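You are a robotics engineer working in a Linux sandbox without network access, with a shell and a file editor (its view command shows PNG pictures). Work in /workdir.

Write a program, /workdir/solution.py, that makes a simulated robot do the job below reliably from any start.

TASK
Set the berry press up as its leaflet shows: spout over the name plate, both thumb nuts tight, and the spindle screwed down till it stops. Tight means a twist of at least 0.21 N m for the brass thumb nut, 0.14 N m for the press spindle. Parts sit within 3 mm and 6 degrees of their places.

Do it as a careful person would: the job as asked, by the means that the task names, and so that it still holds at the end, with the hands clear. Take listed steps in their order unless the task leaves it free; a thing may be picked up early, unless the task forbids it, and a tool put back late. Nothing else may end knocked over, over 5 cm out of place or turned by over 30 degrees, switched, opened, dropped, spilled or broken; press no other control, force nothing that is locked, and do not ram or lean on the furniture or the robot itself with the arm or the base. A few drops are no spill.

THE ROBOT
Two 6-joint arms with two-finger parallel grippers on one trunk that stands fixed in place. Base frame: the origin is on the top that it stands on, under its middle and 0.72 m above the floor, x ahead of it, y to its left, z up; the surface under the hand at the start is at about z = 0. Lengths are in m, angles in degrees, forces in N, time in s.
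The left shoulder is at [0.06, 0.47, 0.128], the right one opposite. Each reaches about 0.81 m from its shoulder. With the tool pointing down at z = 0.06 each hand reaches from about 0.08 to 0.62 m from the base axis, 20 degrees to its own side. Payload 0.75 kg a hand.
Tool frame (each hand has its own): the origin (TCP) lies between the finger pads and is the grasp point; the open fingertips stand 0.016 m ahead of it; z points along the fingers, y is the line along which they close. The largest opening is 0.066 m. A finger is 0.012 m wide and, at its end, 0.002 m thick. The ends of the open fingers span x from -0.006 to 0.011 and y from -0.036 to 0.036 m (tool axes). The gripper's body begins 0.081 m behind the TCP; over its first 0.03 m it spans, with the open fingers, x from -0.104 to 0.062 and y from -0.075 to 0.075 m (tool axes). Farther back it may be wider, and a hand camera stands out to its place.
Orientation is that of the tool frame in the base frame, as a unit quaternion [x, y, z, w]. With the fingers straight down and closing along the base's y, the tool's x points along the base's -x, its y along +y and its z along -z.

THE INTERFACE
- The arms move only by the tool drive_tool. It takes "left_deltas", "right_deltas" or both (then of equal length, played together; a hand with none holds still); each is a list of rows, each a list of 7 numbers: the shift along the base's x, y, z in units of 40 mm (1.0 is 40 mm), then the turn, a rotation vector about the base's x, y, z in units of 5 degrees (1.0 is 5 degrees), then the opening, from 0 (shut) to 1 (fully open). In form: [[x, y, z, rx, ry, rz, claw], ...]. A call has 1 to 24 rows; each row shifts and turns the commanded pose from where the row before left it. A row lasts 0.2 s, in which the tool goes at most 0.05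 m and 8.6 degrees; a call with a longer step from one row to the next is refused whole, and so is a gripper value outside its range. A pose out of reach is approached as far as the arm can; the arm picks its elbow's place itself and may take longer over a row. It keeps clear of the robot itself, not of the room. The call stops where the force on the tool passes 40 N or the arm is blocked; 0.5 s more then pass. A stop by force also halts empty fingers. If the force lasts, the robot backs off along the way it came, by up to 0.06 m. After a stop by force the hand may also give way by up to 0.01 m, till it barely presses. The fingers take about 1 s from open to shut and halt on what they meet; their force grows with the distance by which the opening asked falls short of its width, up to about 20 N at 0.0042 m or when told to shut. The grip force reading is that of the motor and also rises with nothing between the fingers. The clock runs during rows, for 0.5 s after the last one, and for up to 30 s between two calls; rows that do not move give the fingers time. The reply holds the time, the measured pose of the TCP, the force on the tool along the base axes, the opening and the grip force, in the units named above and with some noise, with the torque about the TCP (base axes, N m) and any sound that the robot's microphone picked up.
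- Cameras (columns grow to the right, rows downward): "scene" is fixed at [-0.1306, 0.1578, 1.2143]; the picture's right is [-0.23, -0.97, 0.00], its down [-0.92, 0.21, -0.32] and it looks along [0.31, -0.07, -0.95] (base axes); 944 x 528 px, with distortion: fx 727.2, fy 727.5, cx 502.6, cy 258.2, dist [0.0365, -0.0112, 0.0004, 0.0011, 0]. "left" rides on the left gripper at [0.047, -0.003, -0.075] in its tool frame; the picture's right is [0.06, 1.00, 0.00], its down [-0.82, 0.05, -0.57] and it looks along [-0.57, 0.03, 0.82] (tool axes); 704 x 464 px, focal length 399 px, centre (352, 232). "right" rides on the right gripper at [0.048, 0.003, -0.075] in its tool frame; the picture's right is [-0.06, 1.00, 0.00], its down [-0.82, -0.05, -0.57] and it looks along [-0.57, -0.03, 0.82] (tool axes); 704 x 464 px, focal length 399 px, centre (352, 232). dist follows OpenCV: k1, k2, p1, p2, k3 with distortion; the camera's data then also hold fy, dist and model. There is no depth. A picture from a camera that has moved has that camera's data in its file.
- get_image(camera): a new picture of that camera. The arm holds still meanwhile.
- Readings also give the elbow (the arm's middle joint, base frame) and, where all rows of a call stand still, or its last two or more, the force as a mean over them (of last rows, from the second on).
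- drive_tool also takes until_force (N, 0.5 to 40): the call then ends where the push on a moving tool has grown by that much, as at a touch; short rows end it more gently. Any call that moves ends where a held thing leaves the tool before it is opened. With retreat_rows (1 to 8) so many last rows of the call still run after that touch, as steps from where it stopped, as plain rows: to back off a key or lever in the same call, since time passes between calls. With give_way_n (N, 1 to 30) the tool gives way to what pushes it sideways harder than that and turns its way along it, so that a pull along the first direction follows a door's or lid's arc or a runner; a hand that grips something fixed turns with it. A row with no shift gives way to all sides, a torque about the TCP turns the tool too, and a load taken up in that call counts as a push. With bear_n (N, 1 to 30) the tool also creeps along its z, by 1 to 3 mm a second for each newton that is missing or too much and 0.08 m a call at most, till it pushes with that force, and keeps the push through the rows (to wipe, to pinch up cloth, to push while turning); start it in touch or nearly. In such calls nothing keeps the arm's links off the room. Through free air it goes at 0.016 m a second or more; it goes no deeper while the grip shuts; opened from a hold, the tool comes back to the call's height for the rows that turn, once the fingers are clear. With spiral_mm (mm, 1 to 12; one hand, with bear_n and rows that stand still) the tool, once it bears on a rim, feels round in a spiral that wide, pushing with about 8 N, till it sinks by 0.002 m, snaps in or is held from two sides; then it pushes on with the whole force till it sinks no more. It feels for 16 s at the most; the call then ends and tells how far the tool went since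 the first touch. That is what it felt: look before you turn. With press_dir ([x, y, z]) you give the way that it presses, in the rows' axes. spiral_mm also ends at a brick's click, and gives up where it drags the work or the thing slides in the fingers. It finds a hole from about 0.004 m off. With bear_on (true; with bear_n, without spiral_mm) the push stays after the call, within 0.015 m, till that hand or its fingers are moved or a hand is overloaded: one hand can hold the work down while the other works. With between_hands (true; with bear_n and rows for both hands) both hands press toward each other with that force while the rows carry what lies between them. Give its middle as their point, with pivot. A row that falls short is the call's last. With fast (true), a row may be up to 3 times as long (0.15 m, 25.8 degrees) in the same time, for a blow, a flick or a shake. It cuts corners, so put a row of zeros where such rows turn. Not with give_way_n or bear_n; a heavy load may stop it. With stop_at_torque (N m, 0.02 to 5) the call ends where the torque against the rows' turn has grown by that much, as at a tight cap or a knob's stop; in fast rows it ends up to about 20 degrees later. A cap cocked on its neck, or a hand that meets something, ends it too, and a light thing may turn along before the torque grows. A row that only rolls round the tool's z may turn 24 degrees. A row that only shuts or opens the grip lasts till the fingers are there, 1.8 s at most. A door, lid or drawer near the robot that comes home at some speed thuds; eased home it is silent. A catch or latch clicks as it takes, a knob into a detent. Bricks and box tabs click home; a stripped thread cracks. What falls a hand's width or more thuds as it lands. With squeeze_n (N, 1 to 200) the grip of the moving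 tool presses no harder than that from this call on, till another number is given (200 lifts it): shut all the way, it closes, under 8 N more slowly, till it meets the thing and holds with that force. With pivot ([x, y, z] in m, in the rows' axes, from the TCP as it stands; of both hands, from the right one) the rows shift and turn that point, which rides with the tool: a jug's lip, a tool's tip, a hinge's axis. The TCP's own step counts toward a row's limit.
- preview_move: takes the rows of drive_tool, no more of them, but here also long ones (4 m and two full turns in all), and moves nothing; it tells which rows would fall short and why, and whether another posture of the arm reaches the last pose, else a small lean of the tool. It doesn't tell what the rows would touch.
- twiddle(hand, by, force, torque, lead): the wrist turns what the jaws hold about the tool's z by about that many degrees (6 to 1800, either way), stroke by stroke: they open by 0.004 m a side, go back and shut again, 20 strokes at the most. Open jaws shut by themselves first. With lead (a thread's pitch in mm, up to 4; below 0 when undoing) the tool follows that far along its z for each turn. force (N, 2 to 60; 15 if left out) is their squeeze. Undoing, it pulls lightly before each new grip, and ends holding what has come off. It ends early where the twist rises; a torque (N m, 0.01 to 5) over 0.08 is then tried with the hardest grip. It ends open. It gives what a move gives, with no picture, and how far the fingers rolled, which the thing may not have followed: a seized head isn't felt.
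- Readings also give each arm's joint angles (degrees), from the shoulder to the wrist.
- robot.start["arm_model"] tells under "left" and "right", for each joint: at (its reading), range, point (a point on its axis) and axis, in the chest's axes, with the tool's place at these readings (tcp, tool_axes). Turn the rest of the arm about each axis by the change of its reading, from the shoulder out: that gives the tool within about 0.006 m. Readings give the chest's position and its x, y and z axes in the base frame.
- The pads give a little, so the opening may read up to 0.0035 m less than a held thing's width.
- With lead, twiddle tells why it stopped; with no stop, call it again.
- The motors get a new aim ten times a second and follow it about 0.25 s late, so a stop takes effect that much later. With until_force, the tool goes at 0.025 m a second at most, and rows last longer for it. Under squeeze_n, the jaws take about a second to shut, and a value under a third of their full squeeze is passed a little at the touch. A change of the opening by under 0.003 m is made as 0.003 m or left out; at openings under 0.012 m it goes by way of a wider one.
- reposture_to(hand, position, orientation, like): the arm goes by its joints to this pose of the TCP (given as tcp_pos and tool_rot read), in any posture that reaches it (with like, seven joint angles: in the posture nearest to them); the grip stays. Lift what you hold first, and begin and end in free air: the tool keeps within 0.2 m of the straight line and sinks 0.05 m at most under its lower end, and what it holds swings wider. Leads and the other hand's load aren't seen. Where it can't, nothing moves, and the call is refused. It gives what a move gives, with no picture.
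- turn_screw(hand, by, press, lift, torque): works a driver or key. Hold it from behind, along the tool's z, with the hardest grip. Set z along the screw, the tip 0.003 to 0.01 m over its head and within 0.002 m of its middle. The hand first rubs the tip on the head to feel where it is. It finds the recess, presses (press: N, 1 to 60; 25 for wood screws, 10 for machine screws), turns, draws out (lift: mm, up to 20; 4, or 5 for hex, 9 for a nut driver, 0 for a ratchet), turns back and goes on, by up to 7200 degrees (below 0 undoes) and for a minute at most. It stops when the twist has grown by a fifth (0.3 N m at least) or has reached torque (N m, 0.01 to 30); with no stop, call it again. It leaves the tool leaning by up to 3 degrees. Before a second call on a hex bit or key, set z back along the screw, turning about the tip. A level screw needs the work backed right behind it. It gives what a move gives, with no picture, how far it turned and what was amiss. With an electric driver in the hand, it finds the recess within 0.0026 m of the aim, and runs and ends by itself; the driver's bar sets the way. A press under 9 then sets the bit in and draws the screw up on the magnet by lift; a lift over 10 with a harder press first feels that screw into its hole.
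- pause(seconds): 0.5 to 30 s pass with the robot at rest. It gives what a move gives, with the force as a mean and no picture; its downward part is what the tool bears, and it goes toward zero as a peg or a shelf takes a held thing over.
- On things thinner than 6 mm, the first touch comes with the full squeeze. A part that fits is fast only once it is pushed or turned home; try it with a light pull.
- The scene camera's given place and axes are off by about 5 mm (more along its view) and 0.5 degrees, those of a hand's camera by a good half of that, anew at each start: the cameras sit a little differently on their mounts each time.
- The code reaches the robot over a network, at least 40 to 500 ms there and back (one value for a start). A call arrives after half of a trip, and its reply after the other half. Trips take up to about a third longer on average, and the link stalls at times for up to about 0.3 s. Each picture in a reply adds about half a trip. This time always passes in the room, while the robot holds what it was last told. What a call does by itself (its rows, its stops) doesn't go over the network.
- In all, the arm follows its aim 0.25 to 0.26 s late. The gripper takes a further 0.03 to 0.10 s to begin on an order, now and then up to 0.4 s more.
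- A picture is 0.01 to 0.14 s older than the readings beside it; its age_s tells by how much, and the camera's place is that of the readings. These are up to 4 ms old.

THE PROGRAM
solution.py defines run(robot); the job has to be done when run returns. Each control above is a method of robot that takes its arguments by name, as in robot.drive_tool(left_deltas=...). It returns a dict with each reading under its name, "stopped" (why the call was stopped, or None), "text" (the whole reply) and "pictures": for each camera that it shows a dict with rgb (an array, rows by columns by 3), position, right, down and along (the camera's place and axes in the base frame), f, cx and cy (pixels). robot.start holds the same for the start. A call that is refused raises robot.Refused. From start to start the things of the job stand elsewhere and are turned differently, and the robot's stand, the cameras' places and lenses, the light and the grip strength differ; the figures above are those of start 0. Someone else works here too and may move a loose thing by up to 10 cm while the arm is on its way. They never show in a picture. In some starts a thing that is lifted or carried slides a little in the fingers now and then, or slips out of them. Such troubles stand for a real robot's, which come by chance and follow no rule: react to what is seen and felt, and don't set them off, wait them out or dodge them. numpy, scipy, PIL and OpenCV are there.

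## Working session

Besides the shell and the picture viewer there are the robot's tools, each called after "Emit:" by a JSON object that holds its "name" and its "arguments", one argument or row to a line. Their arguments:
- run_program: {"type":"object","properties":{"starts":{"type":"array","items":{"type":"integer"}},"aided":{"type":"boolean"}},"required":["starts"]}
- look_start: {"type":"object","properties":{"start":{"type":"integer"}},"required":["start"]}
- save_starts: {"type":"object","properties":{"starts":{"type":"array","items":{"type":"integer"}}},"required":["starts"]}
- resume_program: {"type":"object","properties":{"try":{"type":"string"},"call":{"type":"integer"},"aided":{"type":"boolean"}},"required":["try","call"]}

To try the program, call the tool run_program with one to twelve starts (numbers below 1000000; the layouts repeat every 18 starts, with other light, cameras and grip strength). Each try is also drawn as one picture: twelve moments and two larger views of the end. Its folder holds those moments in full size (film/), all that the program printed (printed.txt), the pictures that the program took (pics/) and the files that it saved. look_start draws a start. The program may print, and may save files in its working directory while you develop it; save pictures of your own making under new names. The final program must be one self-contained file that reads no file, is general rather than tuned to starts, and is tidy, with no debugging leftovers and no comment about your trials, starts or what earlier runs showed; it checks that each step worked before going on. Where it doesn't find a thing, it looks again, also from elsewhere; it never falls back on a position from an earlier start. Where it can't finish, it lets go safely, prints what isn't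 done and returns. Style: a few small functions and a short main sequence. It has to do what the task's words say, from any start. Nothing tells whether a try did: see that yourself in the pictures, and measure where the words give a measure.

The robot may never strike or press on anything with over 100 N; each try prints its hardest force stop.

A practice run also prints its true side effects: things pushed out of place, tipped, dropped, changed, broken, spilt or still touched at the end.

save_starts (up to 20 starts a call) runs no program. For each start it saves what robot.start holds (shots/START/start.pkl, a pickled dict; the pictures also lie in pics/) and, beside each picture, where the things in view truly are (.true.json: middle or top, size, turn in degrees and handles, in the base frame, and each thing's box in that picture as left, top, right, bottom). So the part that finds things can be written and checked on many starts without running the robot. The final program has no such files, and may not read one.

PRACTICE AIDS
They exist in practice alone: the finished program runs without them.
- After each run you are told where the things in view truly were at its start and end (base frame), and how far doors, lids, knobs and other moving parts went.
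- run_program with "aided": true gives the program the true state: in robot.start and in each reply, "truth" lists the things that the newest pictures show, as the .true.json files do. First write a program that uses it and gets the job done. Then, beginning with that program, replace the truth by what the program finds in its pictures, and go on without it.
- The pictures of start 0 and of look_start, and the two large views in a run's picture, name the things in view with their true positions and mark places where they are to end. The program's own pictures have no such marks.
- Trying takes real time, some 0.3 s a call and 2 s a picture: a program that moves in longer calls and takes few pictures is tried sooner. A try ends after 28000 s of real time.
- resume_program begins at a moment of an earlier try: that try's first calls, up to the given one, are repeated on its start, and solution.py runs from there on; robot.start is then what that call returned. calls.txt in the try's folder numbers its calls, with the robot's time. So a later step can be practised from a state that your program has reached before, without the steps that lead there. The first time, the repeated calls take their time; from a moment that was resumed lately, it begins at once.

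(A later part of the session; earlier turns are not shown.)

```bash
cd /workdir && cat src/c_vision.py src/d_parts.py
```

```text
# ---------------------------------------------------------------- pictures

def camera_pose(picture):
    axes = np.c_[picture["right"], picture["down"], picture["along"]]
    return frame(picture["position"], Rotation.from_matrix(axes).as_rotvec())


class View:
    """A picture with its camera's pose. Colours are relative to the table's wood, hidden pixels are NaN."""

    def __init__(self, picture, pose=None):
        self.picture = picture
        self.pose = camera_pose(picture) if pose is None else pose
        self.posts = np.zeros((0, 4))  # upright cylinders that block the view: x, y, radius, top
        rgb = picture["rgb"].astype(np.float32) + 4
        some = rgb[::4, ::4].reshape(-1, 3)
        red, green, blue = some.T
        woody = (red > 90) & (green > 0.68 * red) & (green < 0.97 * red) & (blue < 0.82 * green) & (blue > 0.35 * green)
        self.rgb = rgb / np.median(some[woody] if woody.sum() > 100 else some, axis=0)

    def project(self, points, pose=None):
        pose, picture = self.pose if pose is None else pose, self.picture
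        local = (points - pose[:3, 3]) @ pose[:3, :3]
        flat = local[..., :2] / np.maximum(local[..., 2:], 0.004)
        if picture.get("dist") is not None:
            square = np.minimum((flat ** 2).sum(-1, keepdims=True), 1)
            flat = flat * (1 + picture["dist"][0] * square + picture["dist"][1] * square ** 2)
        return flat * picture["f"] + (picture["cx"] - 0.5, picture["cy"] - 0.5)

    def hide(self, hulls):
        mask = np.zeros(self.rgb.shape[:2], np.uint8)
        for hull in hulls:
            cv2.fillConvexPoly(mask, cv2.convexHull(self.project(hull).round().astype(np.int32)), 1)
        self.rgb = np.where(cv2.dilate(mask, np.ones((5, 5)))[..., None], np.float32("nan"), self.rgb)
        return self

    def screened(self, points):
        """Which points lie behind a post."""
        ray = self.pose[:3, 3] - points
        ray /= norm(ray[:, :2], axis=1, keepdims=True)
        toward = self.posts[:, :2] - points[:, None, :2]
        along = (toward * ray[:, None, :2]).sum(-1)
        half = np.sqrt(np.maximum(self.posts[:, 2] ** 2 - (toward ** 2).sum(-1) + along ** 2, 0))
        height = points[:, 2:] + np.maximum(along - half, 0.012) * ray[:, 2:]
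        return ((half > 0) & (along + half > 0.012) & (height < self.posts[:, 3])).any(1)

    def sample(self, pixels):
        u, v = np.clip(pixels, -9, 9999).astype(np.float32).transpose(2, 0, 1)
        return cv2.remap(self.rgb, u, v, cv2.INTER_LINEAR, borderValue=(np.nan,) * 3)


# An edge is a row of nine: its point, its direction, and the colour weights in which the side to its
# left, as the camera sees it, is higher. Weights of zero stand for any change of colour.
ANY, LIGHT, DARK = (0, 0, 0), (0.35, 0.35, 0.35), (-0.35, -0.35, -0.35)
GREEN, GREY, RED = (-1, 1, 0), (-0.6, 0, 0.6), (1, -1, 0)
WHITE, BROWN, BRASS = (0, 0, 0.7), (0.3, -0.8, -0.2), (0.2, 0, -1)


def line(start, end, count, colour=ANY):
    along = np.subtract(end, start)
    points = start + np.outer((np.arange(count) + 0.5) / count, along)
    return np.c_[points, np.tile([*along / norm(along), *colour], (count, 1))]


def arc(radius, z, count, colour=ANY, middle=0.0, half=np.pi, centre=(0, 0)):
    a = middle + half * ((2 * np.arange(count) + 1) / count - 1)
    return np.c_[centre[0] + radius * np.cos(a), centre[1] + radius * np.sin(a), np.full(count, z),
                 -np.sin(a), np.cos(a), np.tile([0, *colour], (count, 1))]


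def bearing(eye, centre=(0, 0)):
    return np.arctan2(eye[1] - centre[1], eye[0] - centre[0])


def near_arc(radius, z, eye, count, colour=ANY, half=1.2):
    return arc(radius, z, count, colour, bearing(eye), half)


def far_arc(radius, z, eye, count, colour=ANY, half=1.6):
    return arc(radius, z, count, colour, bearing(eye) + np.pi, half)


def flanks(radius, low, high, eye, count, colour=ANY, centre=(0, 0)):
    """The two outlines of an upright cylinder."""
    half = np.arccos(min(radius / norm(eye[:2] - centre), 1))
    right, left = (centre + radius * np.array([np.cos(a), np.sin(a)]) for a in bearing(eye, centre) + np.array([half, -half]))
    return np.r_[line((*right, low), (*right, high), count, colour), line((*left, high), (*left, low), count, colour)]


def prism(outline, low, high, eye, spacing, colour=ANY, inner=False):
    """The outline of an upright prism; with inner, also the top edges of the faces toward the eye."""
    edges = []
    for a, b in zip(outline, np.roll(outline, -1, axis=0)):
        count = int(norm(b - a) / spacing) + 1
        seen = (b[1] - a[1]) * (eye[0] - a[0]) > (b[0] - a[0]) * (eye[1] - a[1])
        edges.append(line((*a, low if seen else high), (*b, low if seen else high), count, colour))
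        if seen and inner:
            edges.append(line((*a, high), (*b, high), count))
    return np.vstack(edges)


def contrast(view, pose, edges, reach):
    """Each edge's pixel and normal, and the strength of its colour step at offsets along that normal."""
    pixels = view.project(carry(pose, edges[:, :3]))
    along = view.project(carry(pose, edges[:, :3] + 1e-4 * edges[:, 3:6])) - pixels
    along /= norm(along, axis=1, keepdims=True) + 1e-12
    normals = np.c_[-along[:, 1], along[:, 0]]
    offsets = np.arange(-reach - 2.5, reach + 2.6, 0.5)
    across = pixels[:, None] + offsets[:, None] * normals[:, None]
    profile = np.mean([view.sample(across + k * along[:, None]) for k in (-1, 0, 1)], axis=0)
    fall = -gaussian_filter1d(profile, 1.6, axis=1, order=1, truncate=3)[:, 5:-5]
    level = 0.4 + 0.6 * gaussian_filter1d(profile.mean(-1), 1.6, axis=1, truncate=3)[:, 5:-5]
    strength = np.where(edges[:, 6:].any(1)[:, None], (fall * edges[:, None, 6:]).sum(-1), 0.5 * norm(fall, axis=-1))
    strength[view.screened(carry(pose, edges[:, :3]))] = np.nan
    return pixels, normals, offsets[5:-5], strength / level


def match(view, pose, edges, reach):
    """The edges found within reach (pixels): their model points, pixels and normals, and how many were in sight."""
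    pixels, normals, offsets, strength = contrast(view, pose, edges, reach)
    in_sight = np.isfinite(strength[:, abs(offsets) < 1.1]).all(1)
    before, here, after = strength[:, :-2], strength[:, 1:-1], strength[:, 2:]
    peaks = np.where((here >= before) & (here > after), np.minimum(here, 0.06 + 0.1 * here), 0)
    best = np.arange(len(edges)), np.argmax(peaks * np.exp(-0.7 * (offsets[1:-1] / reach) ** 2), axis=1)
    found = in_sight & (peaks[best] > 0.008)
    before, here, after = before[best][found], here[best][found], after[best][found]
    shift = offsets[1:-1][best[1]][found] + 0.25 * (after - before) / (2 * here - before - after)
    return edges[found, :3], pixels[found] + shift[:, None] * normals[found], normals[found], in_sight.sum()


def misfit(view, pose, matched, camera=None):
    points, pixels, normals, _ = matched
    return ((view.project(carry(pose, points), camera) - pixels) * normals).sum(1)


# ---------------------------------------------------------------- the kit
# Each part's frame stands at the middle of its foot. The base's x points away from the name plate.

BASE_OUTLINE = np.array([(0.075, -0.109), (0.075, 0.109), (-0.03, 0.109), (-0.075, 0.05), (-0.075, -0.05), (-0.03, -0.109)])
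BASE_TOP, ROD_TOP, ROD_Y, ROD_RADIUS = 0.0215, 0.168, 0.088, 0.0039


def rod_edges(eye):
    return np.vstack([edges for rod in ((0, ROD_Y), (0, -ROD_Y)) for edges in (
        flanks(ROD_RADIUS, ROD_TOP - 0.014, ROD_TOP - 0.003, eye, 6, GREY, rod),
        arc(0.003, ROD_TOP, 4, GREY, bearing(eye, rod) + np.pi, 0.5, rod))])


def base_edges(eye):
    outline = prism(BASE_OUTLINE, 0, BASE_TOP, eye, 0.007, GREEN)
    name_plate = (outline[:, 0] < -0.074) & (outline[:, 2] == 0)
    return np.r_[outline[~name_plate], near_arc(0.0716, 0.028, eye, 16, LIGHT), rod_edges(eye)]


def pan_edges(eye):
    root, mouth = np.array([(-0.074, 0, 0.0177), (-0.096, 0, 0.0177)])
    side = np.cross(mouth - root, eye - root)
    side *= 0.0054 / norm(side)
    spout = np.r_[line(root + side, mouth + side, 12, WHITE), line(mouth - side, root - side, 12, WHITE)]
    return np.r_[arc(0.0669, 0.027, 48, WHITE), near_arc(0.0617, 0.0024, eye, 20, WHITE, 0.9), spout]


def drum_edges(eye):
    edges = [near_arc(0.0525, z, eye, 12, np.multiply(side, GREY), 1.0) for z, side in ((0.0673, -1), (0.0593, 1), (0.0145, -1))]
    for slat in map(spin, np.arange(16) * 22.5 * DEG):
        ahead = slat[:2, 0] @ (eye[:2] - 0.05 * slat[:2, 0]) / norm(eye - (0, 0, 0.05))
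        edges.append(line(*carry(slat, [(0.0449, -0.006, 0.075), (0.0449, 0.006, 0.075)]), 2, DARK))
        for side in (-1, 1):
            edges.append(line(*carry(slat, [(0.046, side * 0.0078, 0.075), (0.05, side * 0.0078, 0.075)][::-side]), 1, LIGHT))
            if ahead > 0.4:
                edges.append(line(*carry(slat, [(0.051, side * 0.0078, 0.025), (0.051, side * 0.0078, 0.056)][::side]), 3, LIGHT))
    return np.vstack(edges)


def plate_edges(eye):
    return np.r_[far_arc(0.0434, 0.0102, eye, 30, BROWN), near_arc(0.0434, 0, eye, 20),
                 near_arc(0.0434, 0.0102, eye, 16, LIGHT, 1.0), flanks(0.0108, 0.014, 0.032, eye, 4)]


def block_edges(eye):
    steel, wood = oblong(0.014, 0.014), oblong(0.021, 0.021)
    return np.r_[prism(steel, 0.04, 0.04, eye, 0.003, GREY), prism(wood, 0, 0.0392, eye, 0.005, inner=True)]


def column_edges(eye):
    return np.r_[flanks(0.0098, 0.004, 0.108, eye, 18), near_arc(0.0098, 0.0003, eye, 10, ANY, 1.1),
                 arc(0.0044, 0.112, 14 * (eye[2] > 0.14), DARK), far_arc(0.0095, 0.112, eye, 8 * (eye[2] > 0.12), ANY, 1.2)]


def yoke_edges(eye):
    holes = [arc(0.0046, 0.016, 12, DARK, centre=(0, y)) for y in (-ROD_Y, ROD_Y)]
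    return np.vstack([prism(oblong(0.015, 0.104), 0, 0.016, eye, 0.007, RED, inner=True), *holes])


def nut_edges(eye):
    face = prism(circle(0.0144, 12, 15 * DEG), 0.015, 0.015, eye, 0.0027, DARK)
    return np.r_[prism(circle(0.015, 12, 15 * DEG), 0.0054, 0.0142, eye, 0.0027), arc(0.0043, 0.015, 16),
                 face[face[:, :2] @ eye[:2] > 0.004 * norm(eye[:2])]]


def spindle_edges(eye):
    knob = np.r_[near_arc(0.0243, 0.0719, eye, 20, ANY, 1.1), near_arc(0.0243, 0.0824, eye, 28, DARK, 1.9),
                 far_arc(0.0214, 0.0857, eye, 20, DARK, 1.1)]
    outward = knob[:, :2] / norm(knob[:, :2], axis=1, keepdims=True)
    lobe = 8 * np.arctan2(outward[:, 1:], outward[:, :1])
    knob[:, :2] += 0.0015 * np.cos(lobe) * outward
    knob[:, 3:5] -= 0.5 * np.sin(lobe) * outward
    return np.r_[knob, flanks(0.0069, 0.012, 0.045, eye, 12 * (eye[2] < 0.07 + 1.2 * norm(eye[:2])))]


# A tint gives the ranges of red over green, blue over green, and green, as logarithms relative to the wood.
ALL = (-9, 9)
BASE_GREEN, HOLDER_BLUE = ((-9, -0.35), (-9, 0.48), ALL), ((-9, -0.24), (0.42, 9), (-1.2, 0))
PAPER = ((-0.35, 0), (0.22, 0.7), (-0.4, 9))


PAD = np.array([0.003, 0, 0.005])  # the middle of the fingers' hold, in the tool frame


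def pinch(point, lean_deg, yaw=0.0, roll=0.0):
    return frame(point, (0, 0, yaw)) @ frame(turn=(roll, 0, 0)) @ tool((0, 0, 0), 0, lean_deg * DEG) @ frame(-PAD)


def wall_grips(radius, z, slope, angles_deg):
    return [spin(angle * DEG) @ pinch((radius, 0, z), lean, side * np.pi / 2, side * slope)
            for lean in (15, 25, 5, 35) for angle in angles_deg for side in (-1, 1)]


@dataclass(eq=False)
class Part:
    name: str
    edges: Callable
    tint: tuple
    face: np.ndarray  # the outline of the patch that has this tint
    face_z: float
    period: float  # it looks the same when turned by this
    posts: list  # upright cylinders that cover it: x, y, radius, top
    grips: list  # tool poses in its frame, the preferred ones first
    width: float  # between the fingers
    entry: float  # how far above its seat it meets what guides it
    keyed: bool = False  # whether its turn matters
    rest: float = 0.0  # the height of its foot as it is laid out

    @property
    def yaws(self):
        """The turns among which its own is sought."""
        return [0] if self.period == ROUND else np.arange(0, self.period, min(self.period / 5, 5 * DEG))


ROUND = 15 * DEG
PAN = Part("pan", pan_edges, PAPER, circle(0.063), 0.02, 360 * DEG, [(0, 0, 0.067, 0.027), (-0.085, 0, 0.015, 0.02)],
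           wall_grips(0.0642, 0.022, 12 * DEG, [a for a in range(-135, 136, 15) if a % 60 != 30]), 0.004, 0.008, keyed=True)
DRUM = Part("drum", drum_edges, ((0.7, 9), ALL, (-9, -1.3)), circle(0.04), 0.055, 22.5 * DEG,
            [(x, y, 0.007, 0.075) for x, y in circle(0.048)], wall_grips(0.048, 0.066, 0, [0]), 0.007, 0.026)
PLATE = Part("plate", plate_edges, ((0.15, 0.7), (-0.5, 0.2), (-1.3, -0.1)), circle(0.042), 0.01, ROUND,
             [(0, 0, 0.044, 0.01), (0, 0, 0.011, 0.036)], [pinch((0, 0, 0.027), lean) for lean in (15, 25, 5, 35)], 0.022, 0.027)
BLOCK = Part("block", block_edges, ((-0.45, -0.03), (0.2, 0.9), ALL), circle(0.012), 0.04, 90 * DEG, [(0, 0, 0.028, 0.04)],
             [pinch((0, 0, 0.028), lean) for lean in (15, 25, 5, 35)], 0.042, 0.027, keyed=True)
COLUMN = Part("column", column_edges, ((0.05, 0.9), ALL, ALL), circle(0.009), 0.112, ROUND, [(0, 0, 0.01, 0.112)],
              [pinch((0, 0, 0.095), lean) for lean in (25, 35, 45)], 0.02, 0.1465, rest=0.026)
YOKE = Part("yoke", yoke_edges, ((0.7, 9), ALL, ALL), oblong(0.015, 0.104), 0.016, 180 * DEG,
            [(0, y, 0.02, 0.02) for y in np.linspace(-0.09, 0.09, 7)],
            [pinch((0, 0, 0.014), lean, np.pi / 2) for lean in (10, 20, 30)], 0.03, 0.0345, keyed=True)
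NUT = Part("nut", nut_edges, ((-0.1, 0.7), (-9, -0.3), ALL), circle(0.013), 0.013, 30 * DEG, [(0, 0, 0.015, 0.015)],
           [pinch((-0.003 * np.sin(lean * DEG), 0, 0.014), lean) for lean in (0, 10, 20, 30)], 0.029, 0.008)
SPINDLE = Part("spindle", spindle_edges, ((-0.45, 0.1), (0.1, 0.9), (-9, -0.5)), circle(0.023), 0.082, 45 * DEG,
               [(0, 0, 0.026, 0.086)], [pinch((0, 0, 0.076), lean, 22.5 * DEG) for lean in (0, 8, 16, 24)], 0.046, 0.008, rest=0.003)


@dataclass
class Thread:
    part: Part
    grip: np.ndarray  # upright, with the wrist's axis near the part's
    pitch: float
    tight: float  # the twist to be read at the wrist, in N m: what counts as tight and a margin


ROD_THREAD = Thread(NUT, pinch((-0.001, 0, 0.014), 0), 0.00125, 0.21 + 0.04)
YOKE_THREAD = Thread(SPINDLE, pinch((-0.002, 0, 0.075), 0, 22.5 * DEG), 0.006, 0.14 + 0.08)
BASE_POSTS = [(0, 0, 0.076, 0.028), (0.022, 0.058, 0.06, 0.022), (0.022, -0.058, 0.06, 0.022),
              (0, ROD_Y, 0.005, ROD_TOP), (0, -ROD_Y, 0.005, ROD_TOP)]
HOLDER_POSTS = [(0, y, 0.04, 0.026) for y in np.linspace(-0.08, 0.08, 5)] + [(0, y, 0.005, 0.046) for y in (-0.075, -0.015, 0.015, 0.075)]
```

```bash
cd /workdir && cat src/e_find.py src/f_plan.py
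```

```text
# ---------------------------------------------------------------- finding things

CAMERA_SPREAD = [0.001] * 3 + [0.25 * DEG] * 3
CELL = 0.002
GRID = np.stack(np.meshgrid(np.arange(-0.12, 0.66, CELL), np.arange(-0.7, 0.7, CELL), indexing="ij"), -1)


def likeness(views, z, tint):
    """How much each cell of the plane at height z looks like the tint, as the mean over the views that show it."""
    plane = np.dstack([GRID, np.full(GRID.shape[:2], z)])
    red, green, blue = np.log([view.sample(view.project(plane)) for view in views]).transpose(3, 0, 1, 2)
    alike = 1
    for value, (low, high) in zip((red - green, blue - green, green), tint):
        alike = alike * np.clip(0.5 + np.minimum(value - low, high - value) / 0.12, 0, 1)
    return np.nansum(alike, axis=0) / np.maximum(np.isfinite(alike).sum(0), 1)


def stamp(outline, yaw, half):
    cells = carry(spin(yaw), np.c_[outline, 0 * outline[:, 0]])[:, 1::-1] / CELL + half
    return cv2.fillPoly(np.zeros((2 * half + 1,) * 2, np.float32), [(cells * 16).round().astype(np.int32)], 1, shift=4)


def patches(alike, outline, yaws=(0,), count=1, zone=True):
    """The poses within the zone at which a patch of this outline stands out most, each with its score."""
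    scores = []
    for yaw in yaws:
        inside = stamp(outline, yaw, int(norm(outline, axis=1).max() / CELL) + 8)
        border = cv2.dilate(inside, np.ones((11, 11))) - cv2.dilate(inside, np.ones((3, 3)))
        scores.append(cv2.filter2D(np.float32(alike), -1, inside / inside.sum() - border / border.sum()))
    best, turn = np.max(scores, axis=0) * zone, np.argmax(scores, axis=0)
    found = []
    for _ in range(count):
        cell = np.unravel_index(best.argmax(), best.shape)
        found.append((frame((*GRID[cell], 0), (0, 0, yaws[turn[cell]])), best[cell]))
        best[norm(GRID - GRID[cell], axis=-1) < 0.015 + abs(outline).max()] = -1
    return found


def evidence(edges, views, pose, reach=0.0):
    """How clearly the edges in sight show at this pose, from 0 to 1."""
    seen = [np.full(12, 0.015)]
    for view in views:
        eye = carry(inv(pose), view.pose[:3, 3])
        strength = contrast(view, pose, edges(eye), max(1, round(reach * view.picture["f"] / norm(eye))))[3]
        seen.append(strength[np.isfinite(strength).all(1)].max(1))
    return np.clip(np.concatenate(seen) / 0.035, 0, 1).mean()


def refine(edges, views, pose, about, spread, reach=0.005, base=None):
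    """Fits a pose to its edges; spread is how far it may shift and turn in the frame about.

    Given the base's pose, the cameras are corrected too, so that the part is measured against the base.
    """
    def unpack(x):
        cameras = [view.pose @ frame(c[:3], c[3:]) for view, c in zip(views, np.resize(x[6:], (len(views), 6)))]
        at = about @ frame(x[:3], x[3:6]) @ inv(about) @ pose
        return ([(view, camera, edges, at) for view, camera in zip(views, cameras)]
                + [(view, camera, base_edges, base) for view, camera in zip(behind, cameras)])

    def residuals(x):
        return np.concatenate([misfit(view, at, found, camera) for (view, camera, _, at), found in zip(unpack(x), matches)])

    behind = [copy.copy(view).hide([carry(pose, edges(carry(inv(pose), view.pose[:3, 3]))[:, :3])])
              for view in views if base is not None]
    spread = np.r_[spread, np.tile(CAMERA_SPREAD, len(behind))]
    x = np.zeros(len(spread))
    for share in (1, 0.6, 0.35, 0.2):
        matches = []
        for view, camera, model, at in unpack(x):
            eye = carry(inv(at), camera[:3, 3])
            matches.append(match(view, view.pose @ inv(camera) @ at, model(eye), max(2.5, share * reach * view.picture["f"] / norm(eye))))
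        x = solve(residuals, x, spread, noise=0.6 + 2.5 * share, rounds=2)
    for view, camera, _, at in unpack(x)[:len(views)]:
        view.pose = camera
    return at


def locate(edges, views, guesses, spread, about=None):
    """Refines the most promising guesses; gives the best pose and its evidence."""
    guesses = sorted(guesses, key=lambda pose: -evidence(edges, views, pose, 0.002))[:4]
    poses = [refine(edges, views, pose, pose if about is None else about, np.array(spread)) for pose in guesses]
    return max(((pose, evidence(edges, views, pose)) for pose in poses), key=lambda found: found[1])


def around(pose, reach, step, yaws=(0,)):
    shifts = np.arange(-reach, reach + step / 2, step)
    return [frame((x, y, 0)) @ pose @ spin(yaw) for x in shifts for y in shifts for yaw in yaws]


def standing(part, views, pose, reach=0.004):
    """Fits a part that stands upright about here, turned any way."""
    spread = (0.01, 0.01, 0.0012, 0.002, 0.002, 0.1)
    pose, _ = locate(part.edges, views, around(pose, reach, 0.003), spread)
    return locate(part.edges, views, around(pose, 0, 1, part.yaws), spread)


def search(part, views, zone):
    """The places in the zone where such a part seems to stand, the likeliest first."""
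    found = []
    alike = likeness(views, part.rest + part.face_z, part.tint)
    for pose, score in patches(alike, part.face, part.yaws if part is YOKE else (0,), 6, zone):
        if score > 0.25:
            pose = raised(pose, part.rest)
            pose, clear = standing(part, sorted(views, key=lambda view: -evidence(part.edges, [view], pose, 0.004))[:3], pose)
            found.append((pose, score, clear))
    return sorted(found, key=lambda entry: -0.5 * entry[1] - entry[2])


def rough_base(view, yaws):
    return patches(likeness([view], 0.018, BASE_GREEN), BASE_OUTLINE, yaws)[0]


def fingertip_edges():
    """The outline of the open fingertips in the tool frame."""
    edges = []
    for side in (-1, 1):
        far, near, back = (np.array([x, side * y, TIP]) for x, y in ((-0.0012, 0.033), (0.0087, 0.033), (0.0087, 0.035)))
        for ends in ((far + np.outer((0.015, 0.002), (-0.165, 0, -1))), far + np.outer((0.15, 0.85), near - far),
                     back + np.outer((0.002, 0.015), (0.266, side * 0.2, -1))):
            edges.append(line(*ends[::-side], 6, DARK))
    return np.vstack(edges)


def finger_view(views):
    """The median of a hand's pictures, in which the room is washed out and the dark fingers stay."""
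    view = View(dict(views[0].picture, rgb=np.median([v.picture["rgb"] for v in views], axis=0)))
    view.rgb = np.clip(view.rgb.mean(-1, keepdims=True), 0.35, 0.5).repeat(3, axis=-1)
    return view


def calibrate(arms, views, base):
    """Fits the joint offsets and the camera mounts to pictures of the base and the fingertips.

    Gives the base's pose, or None if the pictures do not agree.
    """
    per_arm = np.r_[np.array([1, 1, 1, 3, 3, 4]) * DEG, [0.003] * 3, [0.3 * DEG] * 3, 0.002, 0.002, 0.003, [0.35 * DEG] * 2]
    spread = np.r_[0.05, 0.05, 0.2, per_arm, per_arm]
    fingers = [finger_view([view for taker, view in views if taker is arm]) for arm in arms]

    def adopt(x):
        for arm, view, own in zip(arms, fingers, x[3:].reshape(2, -1)):
            arm.offsets, arm.mount = own[:6].copy(), frame(own[6:9], own[9:12])
            arm.stand = frame(arm.shoulder + own[12:15], (*own[15:], 0)) @ frame(-arm.shoulder)
            view.pose = arm.lens @ arm.mount
        for arm, view in views:
            view.pose = arm.camera(view.picture)
        return base @ frame((x[0], x[1], 0), (0, 0, x[2]))

    def residuals(x):
        pose = adopt(x)
        return np.concatenate([misfit(view, pose, found) for (_, view), found in zip(views, matches)]
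                              + [misfit(view, np.eye(4), found) for view, found in zip(fingers, tips)])

    x = np.zeros(len(spread))
    adopt(x)
    seen_at = [rough_base(view, heading(base) + np.arange(-12, 13, 2) * DEG)[0] for _, view in views]
    for reach in (12, 8, 5, 3, 2.5):
        matches = [match(view, pose, base_edges(carry(inv(pose), view.pose[:3, 3])), reach)
                   for (_, view), pose in zip(views, seen_at)]
        tips = [match(view, np.eye(4), fingertip_edges(), 2.5 * reach) for view in fingers]
        x = solve(residuals, x, spread, noise=reach / 4, rounds=8 if reach > 8 else 3)
        seen_at = [adopt(x)] * len(views)
    if (abs(residuals(x)) < 1).sum() > 0.5 * sum(found[3] for found in matches + tips):
        return seen_at[0]
    adopt(0 * x)
    return None


# ---------------------------------------------------------------- planning
# Obstacles are posts: upright cylinders given as x, y, radius, top.

TRAVEL = 0.215  # an empty hand at this height passes over the press
CARRY = ROD_TOP + 0.025  # so does a part with its foot at this height
MAST = (0, 0, 0.04, 1.2)


def posts_at(pose, posts):
    posts = np.array(posts, float)
    return np.c_[carry(pose, posts[:, :3] * (1, 1, 0))[:, :2], posts[:, 2], posts[:, 3] + pose[2, 3]]


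def leaflet_posts(views):
    """Posts that rise steeply from the border of each large white area."""
    white = cv2.morphologyEx(np.uint8(likeness(views, 0, PAPER) > 0.5), cv2.MORPH_OPEN, np.ones((7, 7)))
    sheets = np.zeros_like(white)
    for contour in cv2.findContours(white, cv2.RETR_EXTERNAL, cv2.CHAIN_APPROX_SIMPLE)[0]:
        if cv2.contourArea(contour) * CELL ** 2 > 0.025:
            cv2.fillConvexPoly(sheets, cv2.convexHull(contour), 1)
    depth = cv2.distanceTransform(sheets, cv2.DIST_L2, 5)[::8, ::8] * CELL
    near = (depth > 0) & (depth < 0.08)
    return np.c_[GRID[::8, ::8][near], np.full(near.sum(), 0.005), np.minimum(4.5 * depth[near], 0.27)]


def hand_balls(pose, width):
    """Balls that cover a hand at this pose: x, y, z, radius."""
    finger = np.array([(0.003, 0.001, 0.012, 0.005), (0.002, 0.002, 0, 0.007), (0.001, 0.004, -0.016, 0.011),
                       (0, 0.008, -0.036, 0.017), (0, 0.018, -0.062, 0.026)]) + (0, width / 2, 0, 0)
    side = np.r_[finger, [(0, 0.055, -0.098, 0.026)]]
    body = [(0.047, 0, -0.088, 0.03), (-0.05, 0, -0.115, 0.032), (-0.08, 0, -0.115, 0.028),
            (0, 0, -0.11, 0.035), (0, 0, -0.155, 0.04), (0, 0, -0.2, 0.045)]
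    balls = np.r_[side, side * (1, -1, 1, 1), body]
    return np.c_[carry(pose, balls[:, :3]), balls[:, 3]]


def hands_apart(pose, other):
    """The gap between an open hand at this pose and the other arm's hand."""
    a, b = hand_balls(pose, OPENING)[:, None], hand_balls(other.pose, other.width)
    return (norm(a[..., :3] - b[:, :3], axis=-1) - a[..., 3] - b[:, 3]).min()


def gaps(balls, posts):
    """How far each ball is from the nearest post."""
    aside = norm(balls[:, None, :2] - posts[:, :2], axis=-1) - posts[:, 2]
    above = balls[:, 2:3] - posts[:, 3]
    return np.where((aside > 0) & (above > 0), np.hypot(aside, above), np.maximum(aside, above)).min(1) - balls[:, 3]


def strain(arm, pose):
    """Grows steeply as the pose nears the limits of the arm's joints."""
    q = arm.joints(inv(arm.stand) @ pose)
    room = np.minimum(q - arm.offsets - JOINT_LOW, JOINT_HIGH - q + arm.offsets)
    return np.exp(-np.maximum(room, -0.3) / (4 * DEG)).sum() + 1e3 * norm(arm.stand @ arm.forward(q) - pose)


def risk(arm, pose, width, posts):
    """Grows steeply as hand or forearm near a post."""
    q = arm.aim(pose)
    elbow, wrist = carry(frame(arm.shoulder, (0, 0, q[0])) @ frame(turn=(0, q[1], 0)), (0, 0, arm.links[0])), carry(pose, (0, 0, -0.2))
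    forearm = np.c_[np.linspace(wrist, elbow, 7)[1:], np.full(6, 0.035)]
    return np.exp(-np.maximum(gaps(np.r_[hand_balls(pose, width), forearm], posts), -0.03) / 0.006).sum()


def best_turn(arm, part, pose, grip, width, posts):
    """Among the turns that leave the part looking the same, the one best to reach: its cost and the part's pose."""
    options = []
    for yaw in np.arange(0, 2 * np.pi - 1e-6, part.period):
        hand = pose @ spin(yaw) @ grip
        cost = strain(arm, hand) + strain(arm, raised(hand, max(CARRY - pose[2, 3], 0.01)))
        cost += 0.03 * wrap(heading(hand) - arm.azimuth(hand[:3, 3])) ** 2
        options.append((cost + (risk(arm, hand, width, posts) if cost < 20 else 1e3), pose @ spin(yaw)))
    return min(options, key=lambda option: option[0])


def plan(arm, part, pose, seat, posts):
    """The grip that suits both places best, with the part's pose and its seat turned to go with it."""
    options = []
    for rank, grip in enumerate(part.grips):
        (picking, at), (placing, home) = (best_turn(arm, part, p, grip, part.width + 0.016, posts) for p in (pose, seat))
        options.append((picking + placing + 0.6 * rank / len(part.grips), grip, at, home))
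    return min(options, key=lambda option: option[0])
```

```bash
cd /workdir && cat src/g_task.py
```

```text
# ---------------------------------------------------------------- looking about

UPRIGHT = (0.006, 0.006, 0.002, 0.5 * DEG, 0.5 * DEG, 5 * DEG)  # how far a standing part may be from where it was seen
IN_HAND = (0.004, 0.0015, 0.004, 2.5 * DEG, 6 * DEG, 2.5 * DEG)  # the same for a held part, about the pads
FINE = (0.002, 0.002, 0.002, 2 * DEG, 2 * DEG, 3 * DEG)
CLEAR = 0.5  # the evidence from which on a part counts as seen
STROKE = 270 * DEG
SURVEYS = [(0.15, (-5, 30, 65, 100)), (0.25, (-15, 15, 45, 75))]  # reach of the hand and its swings in degrees


class Bench:
    """The arms, the press base, the parts set on it and the parts still loose."""

    def __init__(self, robot):
        self.robot = robot
        self.left, self.right = self.arms = Arm(robot, "left"), Arm(robot, "right")
        self.left.other, self.right.other = self.right, self.left
        self.loose = {self.left: [PAN, DRUM, PLATE, BLOCK], self.right: [COLUMN, COLUMN, YOKE, NUT, NUT, SPINDLE]}
        self.untightened = [NUT, NUT, SPINDLE]
        self.base, self.placed = None, []

    def posts(self):
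        return np.vstack([MAST, posts_at(self.base, BASE_POSTS)] + [posts_at(pose, part.posts) for part, pose in self.placed])

    def seat(self, z, y=0.0, over=None):
        """A pose square to the base: on its y axis, or over a part that is already set."""
        x, y = (0, y) if over is None else carry(inv(self.base), over[:3, 3])[:2]
        return self.base @ frame((x, y, z))


def perch(arm, swing_deg=65, reach=0.15):
    swing = arm.inward * swing_deg * DEG
    return tool((*arm.shoulder[:2] + reach * np.array([np.cos(swing), np.sin(swing)]), 0.33), swing, -5 * DEG)


def travel(arm, goal, floor=TRAVEL):
    """Up to the floor, across and down."""
    if arm.pose[2, 3] < floor - 0.02:
        arm.move(raised(arm.pose, floor - arm.pose[2, 3]))
    if goal[2, 3] < floor - 0.005:
        arm.move(raised(goal, floor - goal[2, 3]))
    arm.move(goal)


def look_from(arm, pose):
    travel(arm, pose)
    return arm.look()


def base_views(arm, base):
    views = [look_from(arm, perch(arm))]
    for yaw, lean, distance in ((45, 20, 0.36), (30, 0, 0.3), (67, 0, 0.26), (150, 0, 0.28), (120, 0, 0.3), (90, 20, 0.36), (75, 35, 0.38)):
        pose = arm.facing(base[:3, 3] + (0, -0.03 * arm.inward, 0.06), arm.inward * yaw * DEG, lean * DEG, distance)
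        views.append(look_from(arm, raised(pose, max(0.225 - pose[2, 3], 0))))
    travel(arm, perch(arm))
    return views


def find_base(bench):
    """Finds the base roughly, with the scene camera or else a hand's, then calibrates both arms on it."""
    for arm in bench.arms:
        arm.restate()
        travel(arm, perch(arm, 0))
    for eye in (None, *bench.arms):
        view = look_from(eye, perch(eye)) if eye else View(bench.robot.get_image(camera="scene")["pictures"]["scene"])
        base, score = rough_base(view, np.arange(-40, 41, 2) * DEG)
        if score > 0.3:
            bench.base = calibrate(bench.arms, [(arm, view) for arm in bench.arms for view in base_views(arm, base)], base)
            if bench.base is not None:
                return
    raise Trouble("the press base was not found")


def survey(bench, arm, reach, swings):
    """The loose parts on this arm's side, each with its pose, and the other obstacles there."""
    swings = sorted(swings, reverse=arm.inward * arm.q[0] > 45 * DEG)
    views = [look_from(arm, perch(arm, swing, reach)) for swing in swings]
    distance = norm(GRID - arm.shoulder[:2], axis=-1)
    table = (distance > 0.11) & (distance < 0.62) & (abs(GRID[..., 1]) < 0.62) & (norm(GRID - bench.base[:2, 3], axis=-1) > 0.11)
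    posts, found, zones = [leaflet_posts(views)], [], {}
    if arm is bench.right:
        holder, _ = patches(likeness(views, 0.026, HOLDER_BLUE), oblong(0.035, 0.11), np.arange(0, 180, 4) * DEG, 1, table)[0]
        posts.append(posts_at(holder, HOLDER_POSTS))
        zones[COLUMN] = zones[SPINDLE] = (abs((GRID - holder[:2, 3]) @ holder[:2, :2]) < (0.015, 0.1)).all(-1)
    for part in dict.fromkeys(bench.loose[arm]):
        seen = search(part, views, zones.get(part, table))[:bench.loose[arm].count(part)]
        found += [(part, pose) for pose, _, clear in seen if clear > CLEAR]
    return found, np.vstack(posts)


def find_loose(bench, arm, part, attempt):
    """The pose of such a part on the table, seen from close by, and the obstacles round it."""
    found, posts = survey(bench, arm, *SURVEYS[attempt % 2])
    wanted = [pose for kind, pose in found if kind is part]
    if not wanted:
        raise Trouble(f"the {part.name} was not found")
    posts = np.vstack([posts, bench.posts()] + [posts_at(pose, kind.posts) for kind, pose in found if pose is not wanted[0]])
    target = carry(wanted[0], (0, 0, 0.8 * part.face_z))
    eye = arm.facing(target, arm.azimuth(target), 0, 0.2)
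    while eye[2, 3] < TRAVEL and risk(arm, eye, OPENING, posts) > 0.05:
        eye = raised(eye, 0.02)
    pose, clear = standing(part, [look_from(arm, eye)], wanted[0], 0.006)
    if clear < CLEAR:
        raise Trouble(f"the {part.name} is no longer where it was seen")
    return pose, posts


def watch(bench, arm, target):
    """Two pictures of a point on the press, taken by this arm from well clear of the other hand."""
    other = arm.other
    for distance in np.arange(0.28, 0.4, 0.02):
        stations = [arm.facing(target, arm.inward * yaw * DEG, 25 * DEG, distance) for yaw in (40, 105)]
        stations = [raised(station, max(TRAVEL - station[2, 3], 0)) for station in stations]
        if min(hands_apart(pose, other) for pose in arm.path(*stations, np.linspace(0, 1, 5))) > 0.045:
            break
    views = [look_from(arm, station) for station in sorted(stations, key=lambda station: norm(station - arm.pose))]
    for view in views:
        view.hide(carry(other.pose, hull) for hull in finger_hulls(other.width))
        view.posts = posts_at(bench.base, BASE_POSTS[-2:])
    return views


def gauge(bench, arm, part, guesses, spread, about=None):
    """The pose of a part at the press and its evidence, as both hands' cameras see it against the base."""
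    views = watch(bench, arm.other, guesses[0][:3, 3]) + [arm.look()]
    pose, _ = locate(part.edges, views, guesses, spread, about)
    if part.period != ROUND:
        pose, _ = locate(part.edges, views, around(pose, 0, 1, np.arange(-3, 4) * min(part.period / 7, 6 * DEG)), FINE)
    pose = refine(part.edges, views, pose, pose, np.array(FINE), 0.003, bench.base)
    return pose, evidence(part.edges, views, pose)


def measure(bench, arm, part):
    """Finds anew how the part sits in the hand, allowing for a slide between the fingers."""
    pads = arm.pose @ frame(PAD)
    guesses = [pads @ frame((x, 0, z), (0, sag, 0)) @ frame(-PAD) @ arm.held
               for x, z, sag in itertools.product((0, -0.005, 0.005), (0, -0.004, 0.004), np.array([0, -6, 6]) * DEG)]
    pose, _ = gauge(bench, arm, part, guesses, IN_HAND, pads)
    arm.held = inv(arm.pose) @ pose


def inspect(bench, arm, part, pose):
    """The pose of a part that was let go about here, or None if it is not there."""
    guesses = [frame(shift) @ pose for shift in itertools.product((0, -0.003, 0.003), repeat=3)]
    pose, clear = gauge(bench, arm, part, guesses, FINE)
    return pose if clear > CLEAR else None


# ---------------------------------------------------------------- handling

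def reach_round(arm, part, pose, grip):
    """Puts the open fingers round a standing part, after a last look at it; gives its pose."""
    travel(arm, raised(pose @ grip, 0.04), max(arm.pose[2, 3], (pose @ grip)[2, 3] + 0.05))
    pose, clear = locate(part.edges, [arm.look()], around(pose, 0.003, 0.003), UPRIGHT)
    if clear < CLEAR:
        raise Trouble(f"the {part.name} is not under the hand")
    arm.grip(part.width + 0.018)
    arm.move(raised(pose @ grip, 0.024), 0.002)
    arm.move(pose @ grip, 0.0012)
    return pose


def holds(arm, part):
    return arm.claw == 0 and max(part.width - 0.005, 0.001) < arm.width < part.width + 0.004


def shut(arm, part):
    arm.grip(0)
    if not holds(arm, part):
        raise Trouble(f"the {part.name} is not between the fingers")


def pick(arm, part, pose, seat, posts):
    """Grips a part; gives its seat, turned to suit the grip."""
    _, grip, pose, seat = plan(arm, part, pose, seat, posts)
    pose = reach_round(arm, part, pose, grip)
    held = inv(arm.pose) @ pose
    shut(arm, part)
    arm.held = frame((0, inv(grip)[1, 3] - held[1, 3], 0)) @ held
    return seat


def offset(arm, seat):
    """Where the held part's foot is, seen from a seat."""
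    return carry(inv(seat) @ arm.pose, arm.held[:3, 3])


def hover(arm, seat, height, **options):
    arm.move(raised(seat, height) @ inv(arm.held), **options)


def lift(arm, height):
    """Straight up, in short steps at first."""
    start = arm.pose
    for rise in (0.008, 0.018, 0.03):
        arm.move(raised(start, min(rise, height)), tries=1)
    arm.move(raised(start, height), 0.004)


def bring(arm, part, seat):
    """Lifts the held part over the press's height and carries it above a seat."""
    floor = max(CARRY - seat[2, 3], part.entry + 0.025)
    lift(arm, floor - offset(arm, seat)[2])
    hover(arm, seat, floor)


def lower(arm, part, seat):
    """Down in steps, short ones where it may touch; tells whether the part got to the seat."""
    stalls = 0
    while (height := offset(arm, seat)[2]) > 0.002 and stalls < 4:
        stride = np.clip(0.5 * min(abs(height - part.entry), height + 0.004), 0.004, 0.014)
        hover(arm, seat, max(height - stride, 0) - 0.001 * stalls, tries=1)
        stalls = stalls + 1 if offset(arm, seat)[2] > height - 0.0007 else 0
    arm.relax()
    return height < 0.0035


def steer_home(bench, arm, part, seat):
    bring(arm, part, seat)
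    measure(bench, arm, part)
    if not part.keyed:
        seat = frame(seat[:3, 3], (0, 0, heading(arm.pose @ arm.held)))
    hover(arm, seat, part.entry + 0.03, within=0.003)
    hover(arm, seat, part.entry + 0.02, tries=1)
    measure(bench, arm, part)
    return lower(arm, part, seat)


def set_down(bench, arm, part, seat):
    """Carries the held part to its seat and lowers it home; one that will not go is put back."""
    origin = arm.pose @ arm.held
    for _ in range(4):
        with contextlib.suppress(Trouble):
            if steer_home(bench, arm, part, seat):
                return
        if not holds(arm, part):
            raise Trouble(f"the {part.name} slipped out of the fingers")
    bring(arm, part, origin)
    lower(arm, part, origin)
    raise Trouble(f"the {part.name} does not go home")


def let_go(arm, part):
    arm.grip(max(part.width + 0.018, arm.width))
    arm.held = None
    if arm.pose[2, 3] < 0.26:
        lift(arm, 0.05)
    arm.grip(OPENING)


def seated(part, pose, seat, within):
    off = inv(seat) @ pose
    turned = part.keyed and abs(wrap(heading(off), part.period)) > within * 2 * DEG / 0.001
    return norm(off[:2, 3]) < within and abs(off[2, 3]) < 0.003 and tilt(off) < 5 * DEG and not turned


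def fit(bench, arm, part, seat):
    """Brings a loose part to its seat and checks it there; gives its pose."""
    pose = None
    for attempt in range(6):
        try:
            arm.restate()
            pose, posts = find_loose(bench, arm, part, attempt) if pose is None else (pose, bench.posts())
            seat = pick(arm, part, pose, seat, posts)
            set_down(bench, arm, part, seat)
        except Trouble as trouble:
            print(f"Trying again: {trouble}.")
        arrived = arm.held is not None and norm(offset(arm, seat)[:2]) < 0.03
        pose = frame(seat[:3, 3], (0, 0, heading(arm.pose @ arm.held))) if arrived else None
        let_go(arm, part)
        pose = inspect(bench, arm, part, pose) if arrived else None
        travel(arm.other, perch(arm.other))
        if pose is not None and seated(part, pose, seat, 0.002 if attempt < 2 else 0.003):
            bench.loose[arm].remove(part)
            bench.placed.append((part, pose))
            travel(arm, perch(arm))
            return pose
    raise Trouble(f"the {part.name} could not be set")


def regrip(arm, part, goal):
    if norm(arm.miss(goal) * (1, 1, 0.8)) > 0.0022:
        arm.move(goal, 0.0015)
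        arm.relax()
    shut(arm, part)


def tighten(arm):
    """Turns on in small steps till the part stands firm or the fingers have slid; gives the greatest twist."""
    greatest = 0.0
    for _ in range(20):
        arm.drive([arm.row(turn=arm.command[:3, 2] * 2 * DEG)] + [arm.row()] * 3)
        greatest = max(greatest, arm.reply[arm.side + "_moment"][2])
        if greatest > 0.32:
            break
    return greatest


def turn_home(arm, thread, pose, last_z):
    """Runs a part down its thread stroke by stroke and tightens it; gives the twist."""
    part, grip = thread.part, thread.grip
    turn = arm.azimuth(pose[:3, 3]) + STROKE / 2 - heading(pose @ grip)
    arm.restate()
    pose = reach_round(arm, part, frame(pose[:3, 3], (0, 0, heading(pose) + turn - wrap(turn, part.period))), grip)
    arm.relax()
    shut(arm, part)
    z, snug = pose[2, 3], False
    while not snug and z > last_z - 0.003 - thread.pitch:
        start = arm.q[5]
        snug = arm.roll(STROKE, thread.pitch * STROKE / (2 * np.pi), 12 * DEG, stop_at_torque=0.12)
        z -= thread.pitch * (arm.q[5] - start) / (2 * np.pi)
        arm.grip(part.width + 0.014)
        arm.roll(start - arm.q[5] - wrap(start - arm.q[5], part.period))
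        regrip(arm, part, frame((*pose[:2, 3], max(z, last_z)), (0, 0, heading(arm.pose @ inv(grip)))) @ grip)
    return tighten(arm)


def screw(bench, arm, thread, pose, last_z):
    """Screws a part that rests on its thread down, and checks that it is down and tight."""
    part = thread.part
    for _ in range(4):
        try:
            torque = turn_home(arm, thread, pose, last_z)
        except Trouble as trouble:
            print(f"Trying again: {trouble}.")
            torque = 0.0
        let_go(arm, part)
        guesses = [frame((*pose[:2, 3], z), (0, 0, yaw)) for z in np.arange(last_z, max(pose[2, 3], last_z) + 0.002, 0.002) for yaw in part.yaws]
        pose, clear = gauge(bench, arm, part, guesses, FINE)
        travel(arm.other, perch(arm.other))
        if clear < CLEAR:
            raise Trouble(f"the {part.name} has come off its thread")
        if torque >= thread.tight and pose[2, 3] < last_z + 0.003:
            bench.untightened.remove(part)
            return travel(arm, perch(arm))
    raise Trouble(f"the {part.name} does not get tight")


# ---------------------------------------------------------------- the job

def assemble(bench):
    left, right = bench.arms
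    fit(bench, left, PAN, bench.seat(0.022))
    drum = fit(bench, left, DRUM, bench.seat(0.027))
    plate = fit(bench, left, PLATE, bench.seat(0.0777, over=drum))
    block = fit(bench, left, BLOCK, bench.seat(0.0895, over=plate))
    for y in (ROD_Y, -ROD_Y):
        fit(bench, right, COLUMN, bench.seat(0.022, y))
    yoke = fit(bench, right, YOKE, bench.seat(0.1363))
    for arm, y in ((left, ROD_Y), (right, -ROD_Y)):
        nut = fit(bench, right, NUT, bench.seat(0.16, y))
        screw(bench, arm, ROD_THREAD, nut, yoke[2, 3] + YOKE.face_z)
    spindle = fit(bench, right, SPINDLE, bench.seat(0.1518, over=yoke))
    nearer = min(bench.arms, key=lambda arm: norm(spindle[:3, 3] - arm.shoulder))
    screw(bench, nearer, YOKE_THREAD, spindle, block[2, 3] + BLOCK.face_z)


def run(robot):
    bench = Bench(robot)
    try:
        find_base(bench)
        assemble(bench)
    except (Trouble, robot.Refused) as trouble:
        print(f"Stopped: {trouble}.")
        print("Not set:", ", ".join(part.name for parts in bench.loose.values() for part in parts) or "nothing")
        print("Not tight:", ", ".join(part.name for part in bench.untightened))
    for arm in bench.arms:
        with contextlib.suppress(Trouble, robot.Refused):
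            travel(arm, perch(arm))
```

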